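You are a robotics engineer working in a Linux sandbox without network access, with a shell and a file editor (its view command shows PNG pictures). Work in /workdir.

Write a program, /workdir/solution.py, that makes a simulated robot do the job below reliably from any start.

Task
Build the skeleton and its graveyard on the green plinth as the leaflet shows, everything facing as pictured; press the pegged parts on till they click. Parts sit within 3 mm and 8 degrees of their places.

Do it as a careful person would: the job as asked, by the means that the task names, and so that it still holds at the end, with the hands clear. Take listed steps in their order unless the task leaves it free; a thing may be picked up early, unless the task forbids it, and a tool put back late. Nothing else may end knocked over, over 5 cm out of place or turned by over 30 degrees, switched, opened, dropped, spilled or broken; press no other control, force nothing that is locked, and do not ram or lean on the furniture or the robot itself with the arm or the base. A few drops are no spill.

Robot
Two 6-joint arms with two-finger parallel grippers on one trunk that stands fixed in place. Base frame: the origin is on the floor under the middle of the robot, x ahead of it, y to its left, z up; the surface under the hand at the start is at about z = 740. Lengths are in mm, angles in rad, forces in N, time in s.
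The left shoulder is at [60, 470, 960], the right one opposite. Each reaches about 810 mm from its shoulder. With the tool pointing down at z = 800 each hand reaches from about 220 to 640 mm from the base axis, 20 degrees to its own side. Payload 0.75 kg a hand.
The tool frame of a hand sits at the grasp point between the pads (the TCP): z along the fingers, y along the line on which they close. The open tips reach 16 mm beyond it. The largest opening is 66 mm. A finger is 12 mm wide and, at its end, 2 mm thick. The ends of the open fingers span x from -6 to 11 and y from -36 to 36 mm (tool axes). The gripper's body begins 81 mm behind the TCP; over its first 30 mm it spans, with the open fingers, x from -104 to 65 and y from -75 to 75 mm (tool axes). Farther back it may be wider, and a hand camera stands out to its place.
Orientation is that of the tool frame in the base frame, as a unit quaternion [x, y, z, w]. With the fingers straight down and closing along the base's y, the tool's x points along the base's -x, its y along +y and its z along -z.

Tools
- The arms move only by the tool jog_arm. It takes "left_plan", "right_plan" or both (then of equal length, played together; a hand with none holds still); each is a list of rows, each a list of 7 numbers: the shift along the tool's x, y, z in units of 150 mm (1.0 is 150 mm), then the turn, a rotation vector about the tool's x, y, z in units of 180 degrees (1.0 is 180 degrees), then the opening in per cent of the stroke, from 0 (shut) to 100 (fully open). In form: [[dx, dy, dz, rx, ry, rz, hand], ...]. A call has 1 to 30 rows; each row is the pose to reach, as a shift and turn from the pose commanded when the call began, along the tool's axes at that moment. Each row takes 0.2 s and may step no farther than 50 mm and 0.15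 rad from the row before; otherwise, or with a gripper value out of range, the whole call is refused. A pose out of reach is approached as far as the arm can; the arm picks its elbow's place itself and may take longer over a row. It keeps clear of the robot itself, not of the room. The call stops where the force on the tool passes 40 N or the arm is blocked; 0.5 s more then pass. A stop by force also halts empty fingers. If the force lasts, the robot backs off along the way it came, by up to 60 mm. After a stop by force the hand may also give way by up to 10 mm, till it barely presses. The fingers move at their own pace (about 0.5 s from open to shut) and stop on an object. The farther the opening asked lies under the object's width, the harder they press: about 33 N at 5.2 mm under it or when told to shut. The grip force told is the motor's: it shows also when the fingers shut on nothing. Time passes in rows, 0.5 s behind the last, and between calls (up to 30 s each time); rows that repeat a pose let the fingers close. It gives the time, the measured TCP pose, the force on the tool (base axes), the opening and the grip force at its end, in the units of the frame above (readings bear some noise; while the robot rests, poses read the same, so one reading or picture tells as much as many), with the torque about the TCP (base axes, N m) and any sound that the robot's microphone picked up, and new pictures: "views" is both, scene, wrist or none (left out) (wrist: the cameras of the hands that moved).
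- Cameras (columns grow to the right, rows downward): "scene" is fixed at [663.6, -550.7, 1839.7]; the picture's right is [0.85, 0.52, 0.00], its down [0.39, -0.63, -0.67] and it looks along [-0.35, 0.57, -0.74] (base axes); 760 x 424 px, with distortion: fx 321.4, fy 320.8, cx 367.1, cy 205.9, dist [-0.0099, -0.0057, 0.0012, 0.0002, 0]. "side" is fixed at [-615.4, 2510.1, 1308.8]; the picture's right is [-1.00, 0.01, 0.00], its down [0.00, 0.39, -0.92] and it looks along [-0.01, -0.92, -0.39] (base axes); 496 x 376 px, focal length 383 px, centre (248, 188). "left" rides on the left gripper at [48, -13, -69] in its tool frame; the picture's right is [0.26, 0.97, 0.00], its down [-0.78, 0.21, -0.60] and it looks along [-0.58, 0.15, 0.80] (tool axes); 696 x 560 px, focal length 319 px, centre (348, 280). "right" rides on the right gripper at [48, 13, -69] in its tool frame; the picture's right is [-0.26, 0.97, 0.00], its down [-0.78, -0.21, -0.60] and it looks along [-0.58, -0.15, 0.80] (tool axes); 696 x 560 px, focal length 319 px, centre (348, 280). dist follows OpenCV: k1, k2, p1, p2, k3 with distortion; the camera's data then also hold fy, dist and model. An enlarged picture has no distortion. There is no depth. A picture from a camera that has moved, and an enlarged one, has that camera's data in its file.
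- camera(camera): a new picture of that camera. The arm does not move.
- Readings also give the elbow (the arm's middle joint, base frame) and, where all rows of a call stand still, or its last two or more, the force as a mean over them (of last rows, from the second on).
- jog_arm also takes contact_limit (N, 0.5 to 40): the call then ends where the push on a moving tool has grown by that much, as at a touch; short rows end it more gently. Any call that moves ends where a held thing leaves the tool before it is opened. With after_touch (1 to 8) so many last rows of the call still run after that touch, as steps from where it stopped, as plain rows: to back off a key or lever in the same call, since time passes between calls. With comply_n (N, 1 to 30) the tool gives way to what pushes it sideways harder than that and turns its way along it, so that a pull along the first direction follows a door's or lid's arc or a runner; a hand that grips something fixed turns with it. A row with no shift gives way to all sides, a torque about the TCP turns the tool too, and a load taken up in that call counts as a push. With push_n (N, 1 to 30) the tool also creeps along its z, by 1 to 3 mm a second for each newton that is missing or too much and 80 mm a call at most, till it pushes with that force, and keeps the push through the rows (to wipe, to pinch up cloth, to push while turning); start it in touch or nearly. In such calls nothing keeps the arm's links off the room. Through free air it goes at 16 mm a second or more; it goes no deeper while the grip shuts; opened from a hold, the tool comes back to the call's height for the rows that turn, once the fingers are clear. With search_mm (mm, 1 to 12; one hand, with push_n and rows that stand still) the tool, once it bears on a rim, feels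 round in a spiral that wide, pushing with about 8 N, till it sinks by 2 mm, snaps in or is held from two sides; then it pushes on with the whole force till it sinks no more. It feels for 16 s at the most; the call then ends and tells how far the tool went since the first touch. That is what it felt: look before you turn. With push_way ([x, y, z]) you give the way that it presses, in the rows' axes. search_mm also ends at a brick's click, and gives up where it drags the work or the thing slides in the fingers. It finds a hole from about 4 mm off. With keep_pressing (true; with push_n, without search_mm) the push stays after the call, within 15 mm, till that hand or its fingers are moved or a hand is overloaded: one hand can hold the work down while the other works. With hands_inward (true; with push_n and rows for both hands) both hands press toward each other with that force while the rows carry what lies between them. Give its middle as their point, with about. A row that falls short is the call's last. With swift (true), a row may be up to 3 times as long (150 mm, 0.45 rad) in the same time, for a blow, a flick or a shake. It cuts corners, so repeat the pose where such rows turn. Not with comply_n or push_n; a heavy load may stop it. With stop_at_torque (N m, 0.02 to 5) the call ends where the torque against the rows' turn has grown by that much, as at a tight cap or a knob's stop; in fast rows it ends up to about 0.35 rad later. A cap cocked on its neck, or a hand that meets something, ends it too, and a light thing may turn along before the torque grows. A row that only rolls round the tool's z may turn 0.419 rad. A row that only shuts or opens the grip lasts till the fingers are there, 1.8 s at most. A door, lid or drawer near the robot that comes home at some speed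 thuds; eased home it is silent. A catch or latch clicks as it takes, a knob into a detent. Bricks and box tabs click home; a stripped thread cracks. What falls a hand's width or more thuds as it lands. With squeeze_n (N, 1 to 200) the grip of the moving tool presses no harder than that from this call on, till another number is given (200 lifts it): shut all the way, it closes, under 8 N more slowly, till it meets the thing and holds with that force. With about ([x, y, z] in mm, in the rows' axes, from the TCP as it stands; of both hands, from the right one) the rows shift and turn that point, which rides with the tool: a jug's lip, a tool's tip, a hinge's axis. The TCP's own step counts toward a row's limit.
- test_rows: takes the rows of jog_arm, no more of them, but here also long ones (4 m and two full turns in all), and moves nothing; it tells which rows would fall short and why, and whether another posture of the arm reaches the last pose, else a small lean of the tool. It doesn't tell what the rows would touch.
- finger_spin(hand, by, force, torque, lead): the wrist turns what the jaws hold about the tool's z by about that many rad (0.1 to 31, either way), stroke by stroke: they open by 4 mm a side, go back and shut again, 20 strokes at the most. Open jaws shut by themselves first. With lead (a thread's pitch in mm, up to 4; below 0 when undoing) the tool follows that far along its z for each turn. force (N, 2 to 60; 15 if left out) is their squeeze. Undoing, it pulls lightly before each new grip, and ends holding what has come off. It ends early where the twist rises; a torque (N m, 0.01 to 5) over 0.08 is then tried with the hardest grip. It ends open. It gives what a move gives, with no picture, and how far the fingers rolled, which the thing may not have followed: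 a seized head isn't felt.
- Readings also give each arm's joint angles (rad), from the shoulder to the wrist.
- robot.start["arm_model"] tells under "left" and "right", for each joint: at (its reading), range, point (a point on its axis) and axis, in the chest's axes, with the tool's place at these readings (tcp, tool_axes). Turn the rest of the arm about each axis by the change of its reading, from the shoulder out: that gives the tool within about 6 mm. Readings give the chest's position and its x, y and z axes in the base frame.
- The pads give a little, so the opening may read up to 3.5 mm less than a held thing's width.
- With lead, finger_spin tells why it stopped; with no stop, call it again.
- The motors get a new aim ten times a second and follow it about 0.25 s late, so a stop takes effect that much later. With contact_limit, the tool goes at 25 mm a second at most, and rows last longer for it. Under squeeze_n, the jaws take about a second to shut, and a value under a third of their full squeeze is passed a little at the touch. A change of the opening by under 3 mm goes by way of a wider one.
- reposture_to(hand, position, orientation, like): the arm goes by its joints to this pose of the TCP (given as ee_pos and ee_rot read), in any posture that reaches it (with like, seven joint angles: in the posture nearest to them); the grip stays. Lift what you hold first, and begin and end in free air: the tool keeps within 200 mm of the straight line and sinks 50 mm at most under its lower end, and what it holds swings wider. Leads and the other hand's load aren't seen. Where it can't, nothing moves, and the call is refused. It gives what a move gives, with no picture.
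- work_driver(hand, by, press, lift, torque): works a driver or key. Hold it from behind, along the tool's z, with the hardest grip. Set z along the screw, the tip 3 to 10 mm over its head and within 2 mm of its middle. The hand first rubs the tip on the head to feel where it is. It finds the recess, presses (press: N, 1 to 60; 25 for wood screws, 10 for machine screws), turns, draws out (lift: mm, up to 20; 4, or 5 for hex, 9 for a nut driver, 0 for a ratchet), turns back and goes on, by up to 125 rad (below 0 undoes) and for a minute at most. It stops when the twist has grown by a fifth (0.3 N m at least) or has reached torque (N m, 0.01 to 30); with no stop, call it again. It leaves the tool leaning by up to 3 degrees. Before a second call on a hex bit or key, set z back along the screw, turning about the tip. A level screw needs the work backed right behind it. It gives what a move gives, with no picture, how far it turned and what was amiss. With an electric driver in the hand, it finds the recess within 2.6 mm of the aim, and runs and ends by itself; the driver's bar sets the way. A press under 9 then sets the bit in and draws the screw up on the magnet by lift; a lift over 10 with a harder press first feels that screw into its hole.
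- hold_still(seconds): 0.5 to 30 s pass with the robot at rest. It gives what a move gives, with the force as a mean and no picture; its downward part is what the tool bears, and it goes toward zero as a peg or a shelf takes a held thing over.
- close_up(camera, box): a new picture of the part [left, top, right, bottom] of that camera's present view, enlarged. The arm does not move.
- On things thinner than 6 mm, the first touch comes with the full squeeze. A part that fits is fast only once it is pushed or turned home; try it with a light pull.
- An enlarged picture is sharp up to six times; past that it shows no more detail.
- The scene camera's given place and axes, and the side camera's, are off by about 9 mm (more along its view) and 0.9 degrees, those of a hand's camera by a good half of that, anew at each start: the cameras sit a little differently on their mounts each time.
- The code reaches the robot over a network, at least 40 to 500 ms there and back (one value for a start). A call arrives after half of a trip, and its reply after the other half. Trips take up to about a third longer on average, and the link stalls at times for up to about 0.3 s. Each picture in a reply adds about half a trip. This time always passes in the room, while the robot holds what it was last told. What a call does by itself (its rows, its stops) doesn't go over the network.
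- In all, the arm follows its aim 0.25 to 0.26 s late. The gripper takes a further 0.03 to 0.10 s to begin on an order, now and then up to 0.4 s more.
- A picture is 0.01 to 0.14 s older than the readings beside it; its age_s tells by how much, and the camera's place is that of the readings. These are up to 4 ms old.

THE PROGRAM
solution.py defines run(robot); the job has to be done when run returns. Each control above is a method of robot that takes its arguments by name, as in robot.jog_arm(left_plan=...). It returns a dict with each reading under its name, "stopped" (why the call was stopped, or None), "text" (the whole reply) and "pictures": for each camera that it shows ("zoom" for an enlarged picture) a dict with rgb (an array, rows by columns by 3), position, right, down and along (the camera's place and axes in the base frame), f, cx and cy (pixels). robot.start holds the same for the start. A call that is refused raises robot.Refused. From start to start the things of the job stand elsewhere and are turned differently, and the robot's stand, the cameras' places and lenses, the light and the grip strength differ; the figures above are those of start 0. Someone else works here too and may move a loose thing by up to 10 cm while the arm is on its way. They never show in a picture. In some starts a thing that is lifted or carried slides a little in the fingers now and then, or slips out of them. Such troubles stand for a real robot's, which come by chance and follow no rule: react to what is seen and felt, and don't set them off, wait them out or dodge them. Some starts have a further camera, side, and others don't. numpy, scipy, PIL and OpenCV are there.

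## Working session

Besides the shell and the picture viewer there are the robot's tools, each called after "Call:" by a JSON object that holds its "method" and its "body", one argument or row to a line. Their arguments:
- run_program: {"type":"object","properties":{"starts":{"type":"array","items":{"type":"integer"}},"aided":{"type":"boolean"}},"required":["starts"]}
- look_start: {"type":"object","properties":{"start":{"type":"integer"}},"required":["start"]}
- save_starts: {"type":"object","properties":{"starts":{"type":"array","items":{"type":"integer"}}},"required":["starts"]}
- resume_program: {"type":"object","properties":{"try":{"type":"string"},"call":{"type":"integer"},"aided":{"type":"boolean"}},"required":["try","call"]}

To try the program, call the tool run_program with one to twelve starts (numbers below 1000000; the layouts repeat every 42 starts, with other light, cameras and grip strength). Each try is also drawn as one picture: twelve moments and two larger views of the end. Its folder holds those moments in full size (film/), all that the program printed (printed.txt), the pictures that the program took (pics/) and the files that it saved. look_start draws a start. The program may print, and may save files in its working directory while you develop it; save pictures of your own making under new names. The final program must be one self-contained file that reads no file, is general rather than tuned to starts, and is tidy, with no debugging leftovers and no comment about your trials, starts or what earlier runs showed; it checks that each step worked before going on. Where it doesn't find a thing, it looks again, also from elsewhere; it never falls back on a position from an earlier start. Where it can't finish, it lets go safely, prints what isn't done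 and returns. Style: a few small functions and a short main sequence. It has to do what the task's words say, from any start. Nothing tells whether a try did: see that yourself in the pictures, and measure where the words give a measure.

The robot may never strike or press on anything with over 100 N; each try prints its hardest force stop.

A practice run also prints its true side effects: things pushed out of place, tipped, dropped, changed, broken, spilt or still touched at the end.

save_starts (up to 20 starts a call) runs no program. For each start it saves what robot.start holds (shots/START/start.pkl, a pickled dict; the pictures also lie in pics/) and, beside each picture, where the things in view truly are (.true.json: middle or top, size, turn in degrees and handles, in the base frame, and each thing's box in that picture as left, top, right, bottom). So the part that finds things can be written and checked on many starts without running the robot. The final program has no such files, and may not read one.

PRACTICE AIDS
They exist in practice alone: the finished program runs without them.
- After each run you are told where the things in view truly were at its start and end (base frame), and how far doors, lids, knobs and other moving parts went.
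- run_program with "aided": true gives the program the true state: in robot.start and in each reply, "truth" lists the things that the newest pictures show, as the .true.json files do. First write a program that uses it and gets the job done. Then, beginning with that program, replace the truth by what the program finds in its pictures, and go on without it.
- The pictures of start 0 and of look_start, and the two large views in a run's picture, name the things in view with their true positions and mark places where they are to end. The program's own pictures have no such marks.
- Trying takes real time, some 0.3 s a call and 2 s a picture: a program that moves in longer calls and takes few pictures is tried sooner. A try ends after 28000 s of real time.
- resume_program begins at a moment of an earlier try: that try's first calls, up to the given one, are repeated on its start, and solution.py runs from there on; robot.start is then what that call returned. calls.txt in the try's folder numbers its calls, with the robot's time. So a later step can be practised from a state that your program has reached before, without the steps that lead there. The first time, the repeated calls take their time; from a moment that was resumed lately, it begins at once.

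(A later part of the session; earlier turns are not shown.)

```bash
cd /workdir/dev; export OMP_NUM_THREADS=1; python fits.py 039_77:skull; rm -f /tmp/m.png; python fits.py 039_77:skull:1,r1,5,r5,6,r6,9,r9,12,r12,19,r19
```

```text
039_77:skull ['0lsk', '1lsk', '2lsk', '3lri', '4rri', '5lrisk', '6rrisk', '7rri', '8lrisk', '9rrisk', '10rri', '11lrisk', '12rrisk', '13lri', '14rri', '15lrisk', '16rrisk', '17rri', '18lrisk', '19rrisk', '20lrisk', '21rrisk', '22lrisk', '23rrisk', '24rri', '25lrisk', '26rrisk', '27lri', '28rri', '29lrisk', '30rrisk', '31rri', '32lrisk', '33rrisk', '34rri', '35lrisk', '36rrisk', '37lri', '38rri', '39lrisk', '40rrisk', '41rri', '42lrisk', '43rrisk', '44lrisk', '45rrisk', '46rri', '47lrisk', '48rrisk', '49lrisk', '50rrisk', '51lrisk', '52rrisk', '53lri', '54rri', '55lrisk', '56rrisk', '57rri', '58lrisk', '59rrisk']
```

View /tmp/m.png

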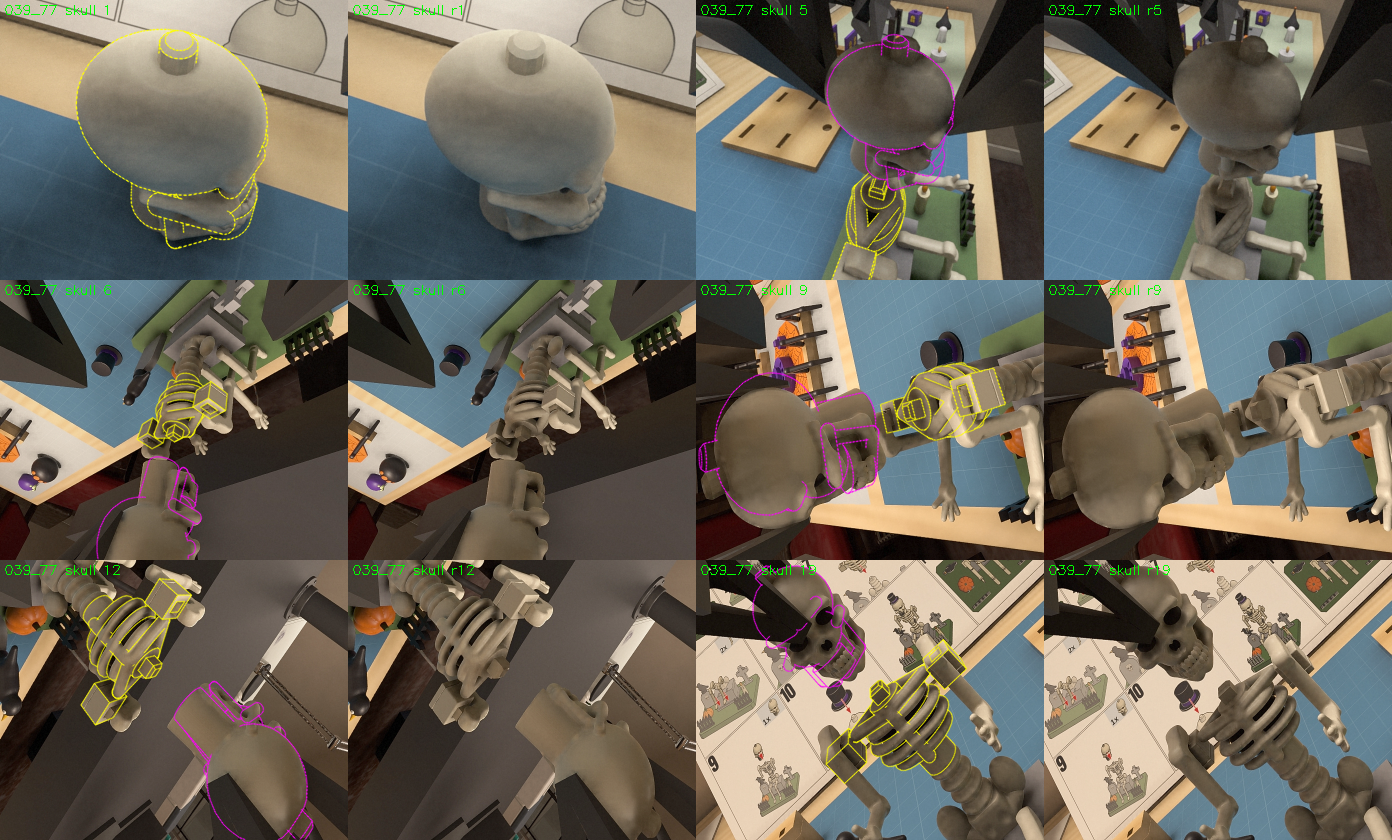

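```bash
cd /workdir; wc -l src/*.py; cat src/a_geo.py src/b_models.py
```

```text
   264 src/a_geo.py
   106 src/b_models.py
   156 src/c_vision.py
   358 src/d_arm.py
   100 src/e_survey.py
   225 src/f_plan.py
   234 src/g_find.py
   415 src/h_hands.py
   118 src/i_main.py
    14 src/y_dev.py
  1990 total
from collections import namedtuple
from contextlib import suppress
from copy import copy
from functools import cached_property
from heapq import heappop, heappush
from itertools import chain, count, islice, product
from operator import itemgetter

import cv2
import numpy as np
from numpy import radians as rad
from numpy.linalg import inv, norm
from scipy.spatial import ConvexHull
from scipy.spatial.distance import cdist
from scipy.spatial.transform import Rotation

TABLE = 740.0
X, Y, Z = np.eye(3)
FIRST = itemgetter(0)


class Trouble(Exception):
    """A step did not go as planned."""


class Lost(Trouble):
    """A thing is not where it was thought to be."""


class Missing(Exception):
    """A thing is nowhere to be seen."""


# ---------------------------------------------------------------- poses (4 x 4 matrices)

def pose(shift=(0, 0, 0), turn=(0, 0, 0)):
    T = np.eye(4)
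    T[:3, :3] = cv2.Rodrigues(np.array(turn, float))[0]
    T[:3, 3] = shift
    return T


def flat(x, y, z, yaw=0.0):
    return pose((x, y, z), Z * yaw)


def twist(T):
    return np.r_[T[:3, 3], Rotation.from_matrix(T[:3, :3]).as_rotvec()]


def apart(A, B, lever):
    """How far two poses are apart, a turn counting as on that lever."""
    return norm(twist(inv(A) @ B) * np.repeat([1, lever], 3))


def nudged(T, step):
    return T @ pose(step[:3], step[3:6])


def apply(T, points):
    return np.asarray(points) @ T[:3, :3].T + T[:3, 3]


def unit(v):
    return v / norm(v, axis=-1, keepdims=True)


def heading(T):
    return np.arctan2(T[1, 0] - T[0, 1], T[0, 0] + T[1, 1])


def level(T):
    return flat(*T[:2, 3], TABLE, heading(T))


def raised(T, height):
    return pose(Z * height) @ T


def upright(T):
    return T[2, 2] > 0.99


def swing(a, b):
    """The shortest turn from the direction a to the direction b."""
    return pose(turn=unit(np.cross(a, b) + X * 1e-9) * np.arccos(np.clip(a @ b, -1, 1)))


DOWN = pose(turn=Y * np.pi)


# ---------------------------------------------------------------- shapes made of convex solids

def box(x, y, z0, z1, at=(0, 0)):
    corners = ((-1, -1), (1, -1), (1, 1), (-1, 1))
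    return np.array([[at[0] + i * x / 2, at[1] + j * y / 2, z] for z in (z0, z1) for i, j in corners], float)


def ring(r, z, at=(0, 0), n=24):
    a = np.arange(n) * 2 * np.pi / n
    return np.c_[np.c_[np.cos(a), np.sin(a)] * r + at, np.full(n, z)]


def drum(r0, r1, z0, z1, at=(0, 0), n=24):
    return np.r_[ring(r0, z0, at, n), ring(r1, z1, at, n)]


def disc(radii, z, edge):
    """A round or oval disc with a rounded edge."""
    return np.concatenate([ring(np.array(radii) - edge * (1 - np.cos(a)), z + edge * np.sin(a), n=28)
                           for a in rad([-80, -40, 0, 40, 80])])


def peg(width, z0, z1, at=(0, 0), bevel=1.4):
    return np.r_[box(width, width, z0, z1 - bevel, at), box(width - 2 * bevel, width - 2 * bevel, z1, z1, at)]


def tab(x, y, depth):
    return np.r_[box(x, y, 1 - depth, 1), rim(x - 2, y - 2, -depth)]


def block(x, y, z0, z1, at=(0, 0), r=2.0):
    """A box with rounded upright edges."""
    return np.concatenate([drum(r, r, z0, z1, corner[:2], 12) for corner in rim(x - 2 * r, y - 2 * r, 0, at)])


def ball(centre, radii, lean=0.0):
    n = int(np.clip(40 * np.max(radii) ** 0.7, 40, 320))
    k = np.arange(n) + 0.5
    z = 1 - 2 * k / n
    s = np.sqrt(1 - z * z)
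    sphere = np.c_[s * np.cos(2.39996 * k), s * np.sin(2.39996 * k), z] * (1 + 2 / n)
    return apply(pose(centre, Y * rad(lean)), sphere * radii)


def rod(a, b, r, r1=None):
    return np.r_[ball(a, r), ball(b, r1 or r)]


def bone(*joints):
    """A piece of a flat-sided bone round the circles (x, z, radius)."""
    return np.concatenate([ball((x, 0, z), r) for x, z, r in joints]).clip([-99, -4, -99], [99, 4, 99])


def plate(half, thickness, at=(0, 0)):
    """A flat solid from the right half of its outline in x and z."""
    return np.array([[at[0] + s * x, at[1] + t * thickness / 2, z] for x, z in half for s in (-1, 1) for t in (-1, 1)])


def spun(solid, count):
    return [apply(pose(turn=Z * 2 * np.pi * k / count), solid) for k in range(count)]


def mirrored(*solids):
    return [V * [s, 1, 1] for V in solids for s in (1, -1)]


def rim(x, y, z, at=(0, 0)):
    return box(x, y, z, z, at)[:4]


class Shape:
    """Convex solids, and the rims of holes in their tops, with points sampled along all edges."""

    def __init__(self, solids, rims=(), step=1.5):
        self.solids, self.rims, self.planes, edges = solids, rims, [], []
        self.corners = np.concatenate([*solids, *rims])
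        first = 0
        for k, V in enumerate(solids):
            hull = ConvexHull(V)
            faces = hull.equations
            self.planes.append(faces[np.unique(faces.round(5), axis=0, return_index=True)[1]])
            for f, (ends, beside) in enumerate(zip(hull.simplices + first, hull.neighbors)):
                edges += [[ends[i - 1], ends[i - 2], k, *faces[f, :3], *faces[g, :3]] for i, g in enumerate(beside)
                          if g > f and faces[f, :3] @ faces[g, :3] < 0.99999]
            first += len(V)
        for loop in rims:
            out = unit(np.cross(loop, np.roll(loop, -1, axis=0)).sum(0))
            edges += [[first + i, first + (i + 1) % len(loop), -1, *out, *out] for i in range(len(loop))]
            first += len(loop)
        edges = np.array(edges)
        start, end = self.corners[edges[:, :2].astype(int).T]
        length = norm(end - start, axis=1)
        count = np.ceil(length / step).astype(int)
        i = np.repeat(np.arange(len(count)), count)
        along = np.concatenate([(np.arange(n) + 0.5) / n for n in count])[:, None]
        self.idx, self.t = edges[i, :2].astype(int), along  # DEV
        self.points, self.tangents = start[i] + along * (end - start)[i], unit(end - start)[i]
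        self.lengths, self.owner, self.sides = (length / count)[i], edges[i, 2], edges[i, 3:].reshape(-1, 2, 3)
        self.sharp = (self.sides.prod(1).sum(1) < 0.72) | (self.owner < 0)
        self.some = self.points[np.searchsorted(np.cumsum(self.lengths), np.linspace(0, self.lengths.sum(), 250, endpoint=False))]
        self.low, self.high = self.corners.min(0), self.corners.max(0)
        self.middle, self.radius = (self.low + self.high) / 2, norm(self.high - self.low) / 2
        self.bounds = [((V.min(0) + V.max(0)) / 2, norm(np.ptp(V, axis=0)) / 2) for V in solids]

    def hides(self, points, eye, margin=-0.05, owner=-1):
        """Which of the points the shape hides from the eye."""
        hidden, rays = np.zeros(len(points), bool), eye - points
        ways = unit(rays)
        for k, (faces, (centre, radius)) in enumerate(zip(self.planes, self.bounds)):
            to = centre - points
            near = (to * to).sum(1) - (to * ways).sum(1) ** 2 < (radius + margin + 1) ** 2
            i = np.flatnonzero(near & ~hidden & (owner != k))
            rate = rays[i] @ faces[:, :3].T + 1e-9
            t = (margin - points[i] @ faces[:, :3].T - faces[:, 3]) / rate
            hidden[i] = np.where(rate < 0, t, 0).max(1, initial=0) < np.where(rate > 0, t, 1).min(1, initial=1)
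        return hidden

    def visible(self, eye):
        """The edge points that show from the eye, and how clearly: soft outlines before the shape itself are faint."""
        facing = np.einsum('nsk,nk->ns', self.sides, eye - self.points) > 0
        i = np.flatnonzero((facing[:, 0] != facing[:, 1]) | (facing[:, 0] & self.sharp))
        i = i[~self.hides(self.points[i], eye, owner=self.owner[i])]
        faint = ~self.sharp[i] & self.hides(self.points[i], 2 * self.points[i] - eye, owner=self.owner[i])
        return i, np.where(faint, 0.3, 1)

    def distance(self, points):
        """About how far the points lie outside the shape."""
        return np.min([(points @ faces[:, :3].T + faces[:, 3]).max(1) for faces in self.planes], axis=0)

    @cached_property
    def undersides(self):
        """The directions that can point down while the shape is at rest, the steadiest first."""
        centre = np.average([V.mean(0) for V in self.solids], 0, [ConvexHull(V).volume for V in self.solids])
        faces = ConvexHull(self.corners).equations
        ways, heights = faces[:, :3], -faces[:, :3] @ centre - faces[:, 3]
        steady = ((centre + ways * heights[:, None]) @ ways.T + faces[:, 3]).max(1) < 0.15
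        return ways[steady][np.argsort(heights[steady])]

    def laid(self, T, place):
        """The shape turned as at T, with its middle over the place and its lowest point at that height."""
        return pose(place - np.r_[apply(T, self.middle)[:2], apply(T, self.corners)[:, 2].min()]) @ T


class Thing:
    """A shape at a pose in the base frame."""

    def __init__(self, shape, T):
        self.shape, self.T = shape, T

    @property
    def middle(self):
        return apply(self.T, self.shape.middle)

    @property
    def corners(self):
        return apply(self.T, self.shape.corners)


def joined(things, T):
    """The things as one shape, in the frame T."""
    solids, rims = ([apply(inv(T) @ thing.T, V) for thing in things for V in getattr(thing.shape, kind)] for kind in ('solids', 'rims'))
    return Shape(solids, rims, step=2.5)


def gap(points, things, limit=30.0):
    """How near the points come to any of the things, if nearer than the limit."""
    low, high, least = points.min(0), points.max(0), limit
    for thing in things:
        if norm(thing.middle - thing.middle.clip(low, high)) < thing.shape.radius + limit:
            local = apply(inv(thing.T), points)
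            near = local[((local > thing.shape.low - limit) & (local < thing.shape.high + limit)).all(1)]
            least = thing.shape.distance(near).min(initial=least)
    return least


# ---------------------------------------------------------------- the kit

TOMB = 53.3
TAB = tab(23.4, 5.4, 9)
SHAPES = dict(
    plinth=Shape([np.r_[box(190, 114, 0, 13), box(174, 130, 0, 13)], box(71.4, 49, 13, 17.2, (0, 19)), box(65.7, 44.9, 16, 43, (0, 19)),
                  box(68.1, 46.1, 43, TOMB, (0, 19)), peg(10, TOMB, 61.2, (0, 26)), peg(8, 13, 20.7, (-66, -6))],
                 [*mirrored(rim(24.2, 6.2, 13, (66, 42)), rim(24.2, 6.2, 13, (66, -52)), rim(6.2, 10.2, TOMB, (15, 5))),
                  ring(6.4, 13, (66, -6))], step=2.5),
    tray=Shape([box(132, 124, 0, 12)], [*[rim(6.3, 24.6, 12, at) for at in product((48, -7), (38, -38))], ring(6.4, 12, (-50, 0))], step=3),
    rack=Shape([box(24, 143, 0, 40)], [rim(9.3 + np.sign(y), 6.4, 40, (-5, y)) for y in (-56.5, -18.8, 18.8, 56.5)], step=3),
    gravestone=Shape([plate([(19, 0), (19, 38.4), (16.1, 45.8), (7.7, 52)], 8), peg(5.3, 52, 58), TAB],
                     [apply(pose((0, -4, 33), X * np.pi / 2), ring(r, 0, (x, 0))) for r, x in (((6.4, 8.4), 0), (2, -3), (2, 3))]),
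    cross=Shape([box(30, 8, 0, 6.4), box(10.7, 8, 6.4, 63), box(38, 8, 38.8, 49.3),
                 apply(pose((0, 0, 44), X * np.pi / 2), drum(12, 12, -2.5, 2.5)), TAB]),
    fence=Shape([box(48, 6, 0, 5), box(48, 6, 22, 26), TAB,
                 *[plate([(2, 5), (2, 31), (0.2, 36)], 6, (x, 0)) for x in range(-20, 21, 10)]]),
    candle=Shape([drum(6, 6, -9, 32.2), ball((0, 0, 38.4), (2.9, 2.9, 6.4))]),
    hat=Shape([drum(18.8, 18.8, 0, 2.3), drum(12.2, 13.4, 2.3, 26), drum(12.8, 12.8, 2.3, 8.2)]),
    leg=Shape([bone((0, 5.4, 5.5)), bone((2, 5.5, 4.4), (34, 9, 3.8)), bone((34.4, 9.4, 5.3)), bone((37.6, 4.5, 4.9)),
               bone((36.3, 4, 3.8), (40.4, -30, 3.3)), bone((40.5, -30.1, 4.3)), bone((41, -35.7, 4.4), (55.5, -36.8, 3.6)),
               tab(9.8, 5.7, 9.3)]),
    arm=Shape([bone((0, 5.9, 5.4)), bone((2, 5.8, 4.4), (11.9, 4.3, 4.3)), bone((13, 3.9, 5)), bone((12.9, 3, 3.8), (16.6, -30, 3.2)),
               bone((16.3, -30, 4.4)), bone((16, -29.9, 3.6), (42, -21.4, 2.8)), bone((42.6, -21.1, 4.3)), tab(7.9, 5.7, 10.6),
               *[bone((43.5, -20.5, 1.5), (x, z, 1.5)) for x, z in ((46, -11.4), (52.8, -14.3), (54.7, -18.7), (53.8, -23.1))]]),
    backbone=Shape([*[ball((0, 0, 3.6 + k * 7.6), (9.8, 9.8, 4.1)).clip([-99, -99, 0], [99, 99, 29.5]) for k in range(4)],
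                    peg(8.1, 29, 36), drum(6.9, 6.9, 1, 28)]),
    pelvis=Shape([block(20, 18.3, 0, 17, r=3), peg(8, 17, 24),
                  *mirrored(ball((18.4, 0, 16.4), (7.8, 4.9, 10.8)), np.r_[ball((17.1, 0, 8.6), 3.6), ball((7.9, 0, 5.1), (4, 7.8, 4.8))])]),
    ribcage=Shape([drum(9.5, 9.5, 0, 44), peg(8.1, 44, 51), *mirrored(box(14.9, 14.9, 28.3, 41.7, (34, 0))),
                   *[rod((0, s * 11, 40.1), (u * 23.8, 0, 39.2), 3.1) for s in (1, -1) for u in (1, -1)],
                   *spun(rod((0, 12.8, 12.2), (0, 12, 38.3), 3.2), 2), disc((19.4, 14), 13.9, 2), disc((22.8, 16.3), 20.4, 2),
                   disc((23.4, 16.5), 28, 2), disc((20.6, 14.6), 33.1, 2)], mirrored(rim(6.7, 8.6, 41.7, (34, 0)))),
    skull=Shape([drum(9.5, 9.5, 0, 25), ball((0, 0.3, 40.7), (19.7, 24.5, 19.7)).clip(None, 59.4),
                 np.r_[drum(4.6, 4.6, 59, 63.8, n=12), ring(3.3, 65.1, n=12)], drum(9, 9, 3.9, 13.8, (0, -17.1)),
                 ball((0, -13, 23.9), (14.8, 11, 11.1)),
                 *mirrored(rod((13.6, -18.3, 36.8), (2.2, -22.4, 35.4), 2.8), rod((15, -18.9, 23.5), (15.8, -2.1, 23.8), 2.6),
                           rod((12.7, -5.1, 20), (12.4, -7, 4.1), 2.4), rod((12.4, -7, 4.1), (2.7, -21.5, 3.7), 2.4))]),
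    raven=Shape([drum(8, 8, 0, 6.8), ball((-1.1, 0, 16.6), (13.3, 7.7, 6.9), 45), ball((-6.9, 0, 28.9), 5.5),
                 rod((-11.9, 0, 28.8), (-18.9, 0, 28.3), 2, 0.4), rod((6.2, 0, 12.2), (15.6, 0, 9.1), 4.2, 2.1)]),
    pumpkin=Shape([*spun(ball((7.3, 0, 11), (9.5, 9.4, 11.1)), 8), drum(2.3, 2, 22, 29),
                   *mirrored(plate([(3.2, 13.2), (0.1, 18.2)], 8, (5.4, -12.2))), plate([(9, 8.8), (5.4, 5.4)], 8, (0, -12.3))]))
PLINTH = SHAPES['plinth']
TRAY, RACK = SHAPES['tray'], SHAPES['rack']  # DEV

FORWARD = -np.pi / 2
STEPS = [  # the part, what it goes on, and its seat there
    ('fence', 'plinth', flat(-66, -52, 13)), ('fence', 'plinth', flat(66, -52, 13)), ('cross', 'plinth', flat(66, 42, 13)),
    ('gravestone', 'plinth', flat(-66, 42, 13)), ('candle', 'plinth', flat(66, -6, 13)), ('pumpkin', 'plinth', flat(-66, -6, 13)),
    ('raven', 'gravestone', flat(0, 0, 52)), ('pelvis', 'plinth', flat(0, 26, TOMB)), ('leg', 'plinth', flat(-15, 5, TOMB, FORWARD)),
    ('leg', 'plinth', flat(15, 5, TOMB, FORWARD)), ('backbone', 'pelvis', flat(0, 0, 17)), ('ribcage', 'backbone', flat(0, 0, 29)),
    ('arm', 'ribcage', flat(-34, 0, 41.7, FORWARD)), ('arm', 'ribcage', flat(34, 0, 41.7, FORWARD)),
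    ('skull', 'ribcage', flat(0, 0, 44)), ('hat', 'skull', flat(0, 0, 59.4))]
PACKED = dict(  # what stands in the tray and hangs on the rack
    tray=[('gravestone', flat(48, 38, 12, FORWARD)), ('cross', flat(48, -38, 12, FORWARD)), ('candle', flat(-50, 0, 12)),
          *[('fence', flat(-7, y, 12, FORWARD)) for y in (38, -38)]],
    rack=[*[('arm', flat(-5.5, y, 40.8, np.pi) @ pose(turn=Y * rad(4))) for y in (-56.5, -18.8)],
          *[('leg', flat(-5, y, 40, np.pi)) for y in (18.8, 56.5)]])
PEGGED = ('pumpkin', 'raven', 'pelvis', 'backbone', 'ribcage', 'skull', 'hat')  # these stand about loose, and click on
ALIKE = dict(fence=2, cross=2, candle=12, pelvis=2, backbone=4, ribcage=2, hat=12)  # turns that look the same
ENTRY = dict(fence=9, cross=9, gravestone=9, candle=9.5, pumpkin=7.5, raven=6, pelvis=8, leg=9.3, backbone=7, ribcage=7, arm=10.5,
             skull=7, hat=6)  # how far a part slides into its seat


class Part(Thing):
    """A thing of the kit; while it sits on a base, it goes where that goes."""

    def __init__(self, name, place=None, base=None):
        self.name, self.shape, self.place, self.base = name, SHAPES[name], place, base
        self.seats = [(place, base)] if base else []  # where it has been or is to go, and may have slipped into

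    def __repr__(self):
        return self.name

    @property
    def T(self):
        return self.base.T @ self.place if self.base else self.place

    @property
    def stack(self):
        """The part and all that bears it."""
        return [self, *self.base.stack] if self.base else [self]

    def put(self, place, base=None):
        self.place, self.base = place, base

    def alike(self, T):
        count = ALIKE.get(self.name, 1)
        return [T @ pose(turn=Z * 2 * np.pi * k / count) for k in range(count)]

    def turned(self, T):
        """The pose T turned about the upright, in steps that are fine enough for a search."""
        span = 2 * np.pi / (ALIKE.get(self.name, 1) if upright(T) else 1)
        count = int(np.ceil(span * np.clip(self.shape.radius / 4, 5, 12))) if span > 1 else 1
        pivot = T[:3, 3] if upright(T) else apply(T, self.shape.middle)
        return [flat(*pivot, yaw) @ pose(-pivot) @ T for yaw in span * (np.arange(count) - count // 2) / count]

    def rests(self):
        """The attitudes in which the part may end after a fall."""
        downs, count = [], 8 if self.name == 'pumpkin' else ALIKE.get(self.name, 1)
        for down in self.shape.undersides:
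            if all(twin @ other < 0.96 for other in downs for twin in spun(down, count)):
                downs.append(down)
        return [swing(down, -Z) for down in downs]
```

```bash
cd /workdir; cat src/c_vision.py
```

```text
# ---------------------------------------------------------------- pictures

def camera_pose(picture):
    T = pose(picture['position'])
    T[:3, :3] = Rotation.from_matrix(np.c_[picture['right'], picture['down'], picture['along']]).as_matrix()
    return T


class View:
    """A picture, the camera's pose in the base frame, and the pixels that the fingers leave free."""

    def __init__(self, picture, camera):
        self.picture, self.rgb, self.camera = picture, picture['rgb'], camera
        self.f, self.centre = picture['f'], np.array([picture['cx'], picture['cy']]) - 0.5
        self.image = cv2.GaussianBlur(np.sqrt(self.rgb.astype('f') / 255 + 0.01), (0, 0), 0.7)
        self.free = np.zeros(self.rgb.shape[:2], np.uint8)
        self.free[3:-3, 3:-3] = 1
        self.maps = {}

    def project(self, points):
        """Pixels of points given in the camera's frame."""
        return self.centre + self.f * points[..., :2] / np.maximum(points[..., 2:], 1)

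    def pixel(self, points):
        return self.project(apply(inv(self.camera), points))

    def ground(self, pixels, z):
        """Where the rays through the pixels meet the height z."""
        rays = np.c_[(np.reshape(pixels, (-1, 2)) - self.centre) / self.f, np.ones(np.size(pixels) // 2)]
        rays = rays @ self.camera[:3, :3].T
        return self.camera[:3, 3] + rays * (z - self.camera[2, 3]) / np.minimum(rays[:, 2:], -0.01)

    def at(self, table, pixels, *more):
        u, v = np.moveaxis(np.clip(np.rint(pixels), 0, np.array(self.free.shape[::-1]) - 1).astype(int), -1, 0)
        return table[(v, u, *more)]

    def mask(self, solids, T, margin=0):
        """The pixels that the solids (at T in the camera's frame) cover."""
        mask = np.zeros_like(self.free)
        for V in solids:
            border = cv2.convexHull(np.int32(self.project(apply(T, V))))
            cv2.fillConvexPoly(mask, border, 1)
            cv2.polylines(mask, [border], True, 1, 2 * margin + 1)
        return mask > 0

    def covered(self, things, margin=0):
        return np.any([self.mask(t.shape.solids, inv(self.camera) @ t.T, margin) for t in things], axis=0)

    def edge_map(self, spread):
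        """For 8 directions, how surely an edge of that direction lies within the spread of each pixel."""
        if spread not in self.maps:
            dx, dy = (cv2.Sobel(self.image, -1, i, 1 - i, scale=1 / 8) for i in (1, 0))
            xx, xy, yy = (dx * dx).sum(2), (dx * dy).sum(2), (dy * dy).sum(2)
            strength, angle, layers = (xx + yy) / (xx + yy + 0.015 ** 2), np.arctan2(2 * xy, xx - yy), []
            for k in range(8):
                layer = strength * np.maximum(np.cos(angle - k * np.pi / 4), 0) ** 2
                layer = cv2.GaussianBlur(cv2.dilate(layer, np.ones((spread, spread))), (0, 0), spread / 2)
                layers.append(np.where(self.free, layer, 0.2))
            self.maps[spread] = np.dstack(layers)
        return self.maps[spread]

    def nearest_edges(self, pixels, normals, reach):
        """The likeliest edge along each normal: its distance and how clear it is."""
        steps, rows = np.arange(-reach - 2, reach + 3), np.arange(len(pixels))
        line = pixels[:, None] + normals[:, None] * steps[:, None]
        aside = (normals[:, ::-1] * [1, -1])[:, None]
        colours = sum(cv2.remap(self.image, (line + k * aside).astype('f'), None, cv2.INTER_LINEAR,
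                                borderMode=cv2.BORDER_REPLICATE) for k in (-1.5, 0, 1.5))
        slope = norm(colours[:, 2:] - colours[:, :-2], axis=2) / 6
        mid = slope[:, 1:-1]
        peaks = (mid >= slope[:, :-2]) & (mid >= slope[:, 2:]) & (self.at(self.free, line[:, 2:-2]) > 0)
        j = (peaks * mid / (mid + 0.03) * np.exp(-(steps[2:-2] / reach) ** 2)).argmax(1)
        a, b, c = slope[rows, j], slope[rows, j + 1], slope[rows, j + 2]
        distance = steps[j + 2] + np.clip((a - c) / 2 / np.minimum(a - 2 * b + c, -1e-9), -0.5, 0.5)
        return distance, peaks[rows, j] * b * b / (b * b + 0.012 ** 2)


class Fit:
    """A shape's pose in the base frame, the length of its edges in view (mm), and the share of them found (score)."""

    def __init__(self, T, score=0.0, length=0.0, information=None):
        self.T, self.score, self.length, self.information = T, score, length, information
        self.evidence = length * (score - 0.3) if length else -np.inf

    def noise(self, view, floor):
        """The covariance of the pose, with what the shape's own errors add, mostly along the line of sight."""
        ray = np.r_[apply(inv(self.T), view.camera[:3, 3]), 0, 0, 0]
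        return inv(self.information + np.eye(6) * 1e-4) + np.diag(np.square(floor)) + np.outer(ray, ray) * 0.012 ** 2


def outline(view, shape, T, others=()):
    """The visible edge points of the shape at T: index, pixel, normal in the picture and length in pixels."""
    eye, seen = view.camera[:3, 3], inv(view.camera) @ T
    i, weight = shape.visible(apply(inv(T), eye))
    way = unit(apply(T, shape.middle) - eye)
    for other in others:
        if norm(np.cross(other.middle - eye, way)) < other.shape.radius + shape.radius:
            shown = ~other.shape.hides(apply(inv(other.T) @ T, shape.points[i]), apply(inv(other.T), eye), 0.5)
            i, weight = i[shown], weight[shown]
    pixels = view.project(apply(seen, shape.points[i]))
    way = view.project(apply(seen, shape.points[i] + shape.tangents[i] * shape.lengths[i, None] / 10)) - pixels + 1e-9
    return i, pixels, unit(way)[:, ::-1] * [1, -1], weight * np.minimum(10 * norm(way, axis=1), 6)


def refine(view, shape, T, spread, others=(), reaches=(8, 5, 3, 3), prior=None):
    """Moves the shape till its edges lie on those in the picture; spread says how firmly the prior holds it."""
    prior = T if prior is None else prior
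    hold = np.diag(np.array(spread, float) ** -2) if np.ndim(spread) == 1 else spread
    for reach in reaches:
        i, pixels, normals, length = outline(view, shape, T, others)
        free = view.at(view.free, pixels) > 0
        if free.sum() < 8:
            return Fit(T)
        points, pixels, normals, length = shape.points[i[free]], pixels[free], normals[free], length[free]
        distance, clear = view.nearest_edges(pixels, normals, reach)
        edges = pixels + normals * distance[:, None]
        for scale in np.maximum(0.6, reach * np.array([0.5, 0.3, 0.2, 0.15])):
            seen = inv(view.camera) @ T
            P = apply(seen, points)
            miss = ((edges - view.project(P)) * normals).sum(1)
            pull = view.f / P[:, 2:] * np.c_[normals, -(normals * P[:, :2]).sum(1) / P[:, 2]] @ seen[:3, :3]
            J = np.c_[pull, np.cross(points, pull)]
            weight = clear * length / 30 / (scale + miss ** 2 / scale) ** 2
            information = J.T @ (J * weight[:, None])
            step = np.linalg.solve(information + hold, J.T @ (weight * miss) - hold @ twist(inv(prior) @ T))
            T = nudged(T, step)
    fit = Fit(T, np.average(clear / (1 + miss ** 2), weights=length), length @ P[:, 2] / view.f, information)
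    fit.dev = dict(i=i[free], tgt=edges, n=normals, w=clear * length / 6, e=miss)  # DEV
    return fit


def grid(radius, step, axes=(X, Y)):
    line = np.arange(-round(radius / step), round(radius / step) + 1) * step
    return np.stack(np.meshgrid(*[line] * len(axes)), -1).reshape(-1, len(axes)) @ np.array(axes)


def search(view, shape, guesses, radius, spread, others=(), axes=(X, Y), keep=4, blur=3):
    """Tries each guessed pose at all shifts within the radius, refines the best few and ranks them."""
    edges, ranked = view.edge_map(blur), []
    shifts = grid(radius, blur * norm(guesses[0][:3, 3] - view.camera[:3, 3]) / view.f, axes)
    for T in guesses:
        i, _, normals, length = outline(view, shape, T, others)
        if len(i):
            some = np.searchsorted(np.cumsum(length), np.linspace(0, length.sum(), 90, endpoint=False))
            way = np.rint(np.arctan2(normals[some, 1], normals[some, 0]) * 8 / np.pi).astype(int) % 8
            scores = view.at(edges, view.pixel(apply(T, shape.points[i[some]]) + shifts[:, None]), way).mean(1)
            for _ in range(-(-keep // len(guesses))):
                best = shifts[scores.argmax()]
                ranked.append(((scores.max() - 0.2) * length.sum(), pose(best) @ T))
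                scores[norm(shifts - best, axis=1) < radius / 3] = 0
    ranked.sort(key=FIRST, reverse=True)
    reaches = (3 * blur, 2 * blur, 4, 3, 3)
    fits = [refine(view, shape, T, spread, others, reaches) for _, T in ranked[:keep]]
    return sorted(fits, key=lambda fit: -fit.evidence) or [Fit(guesses[0])]
```

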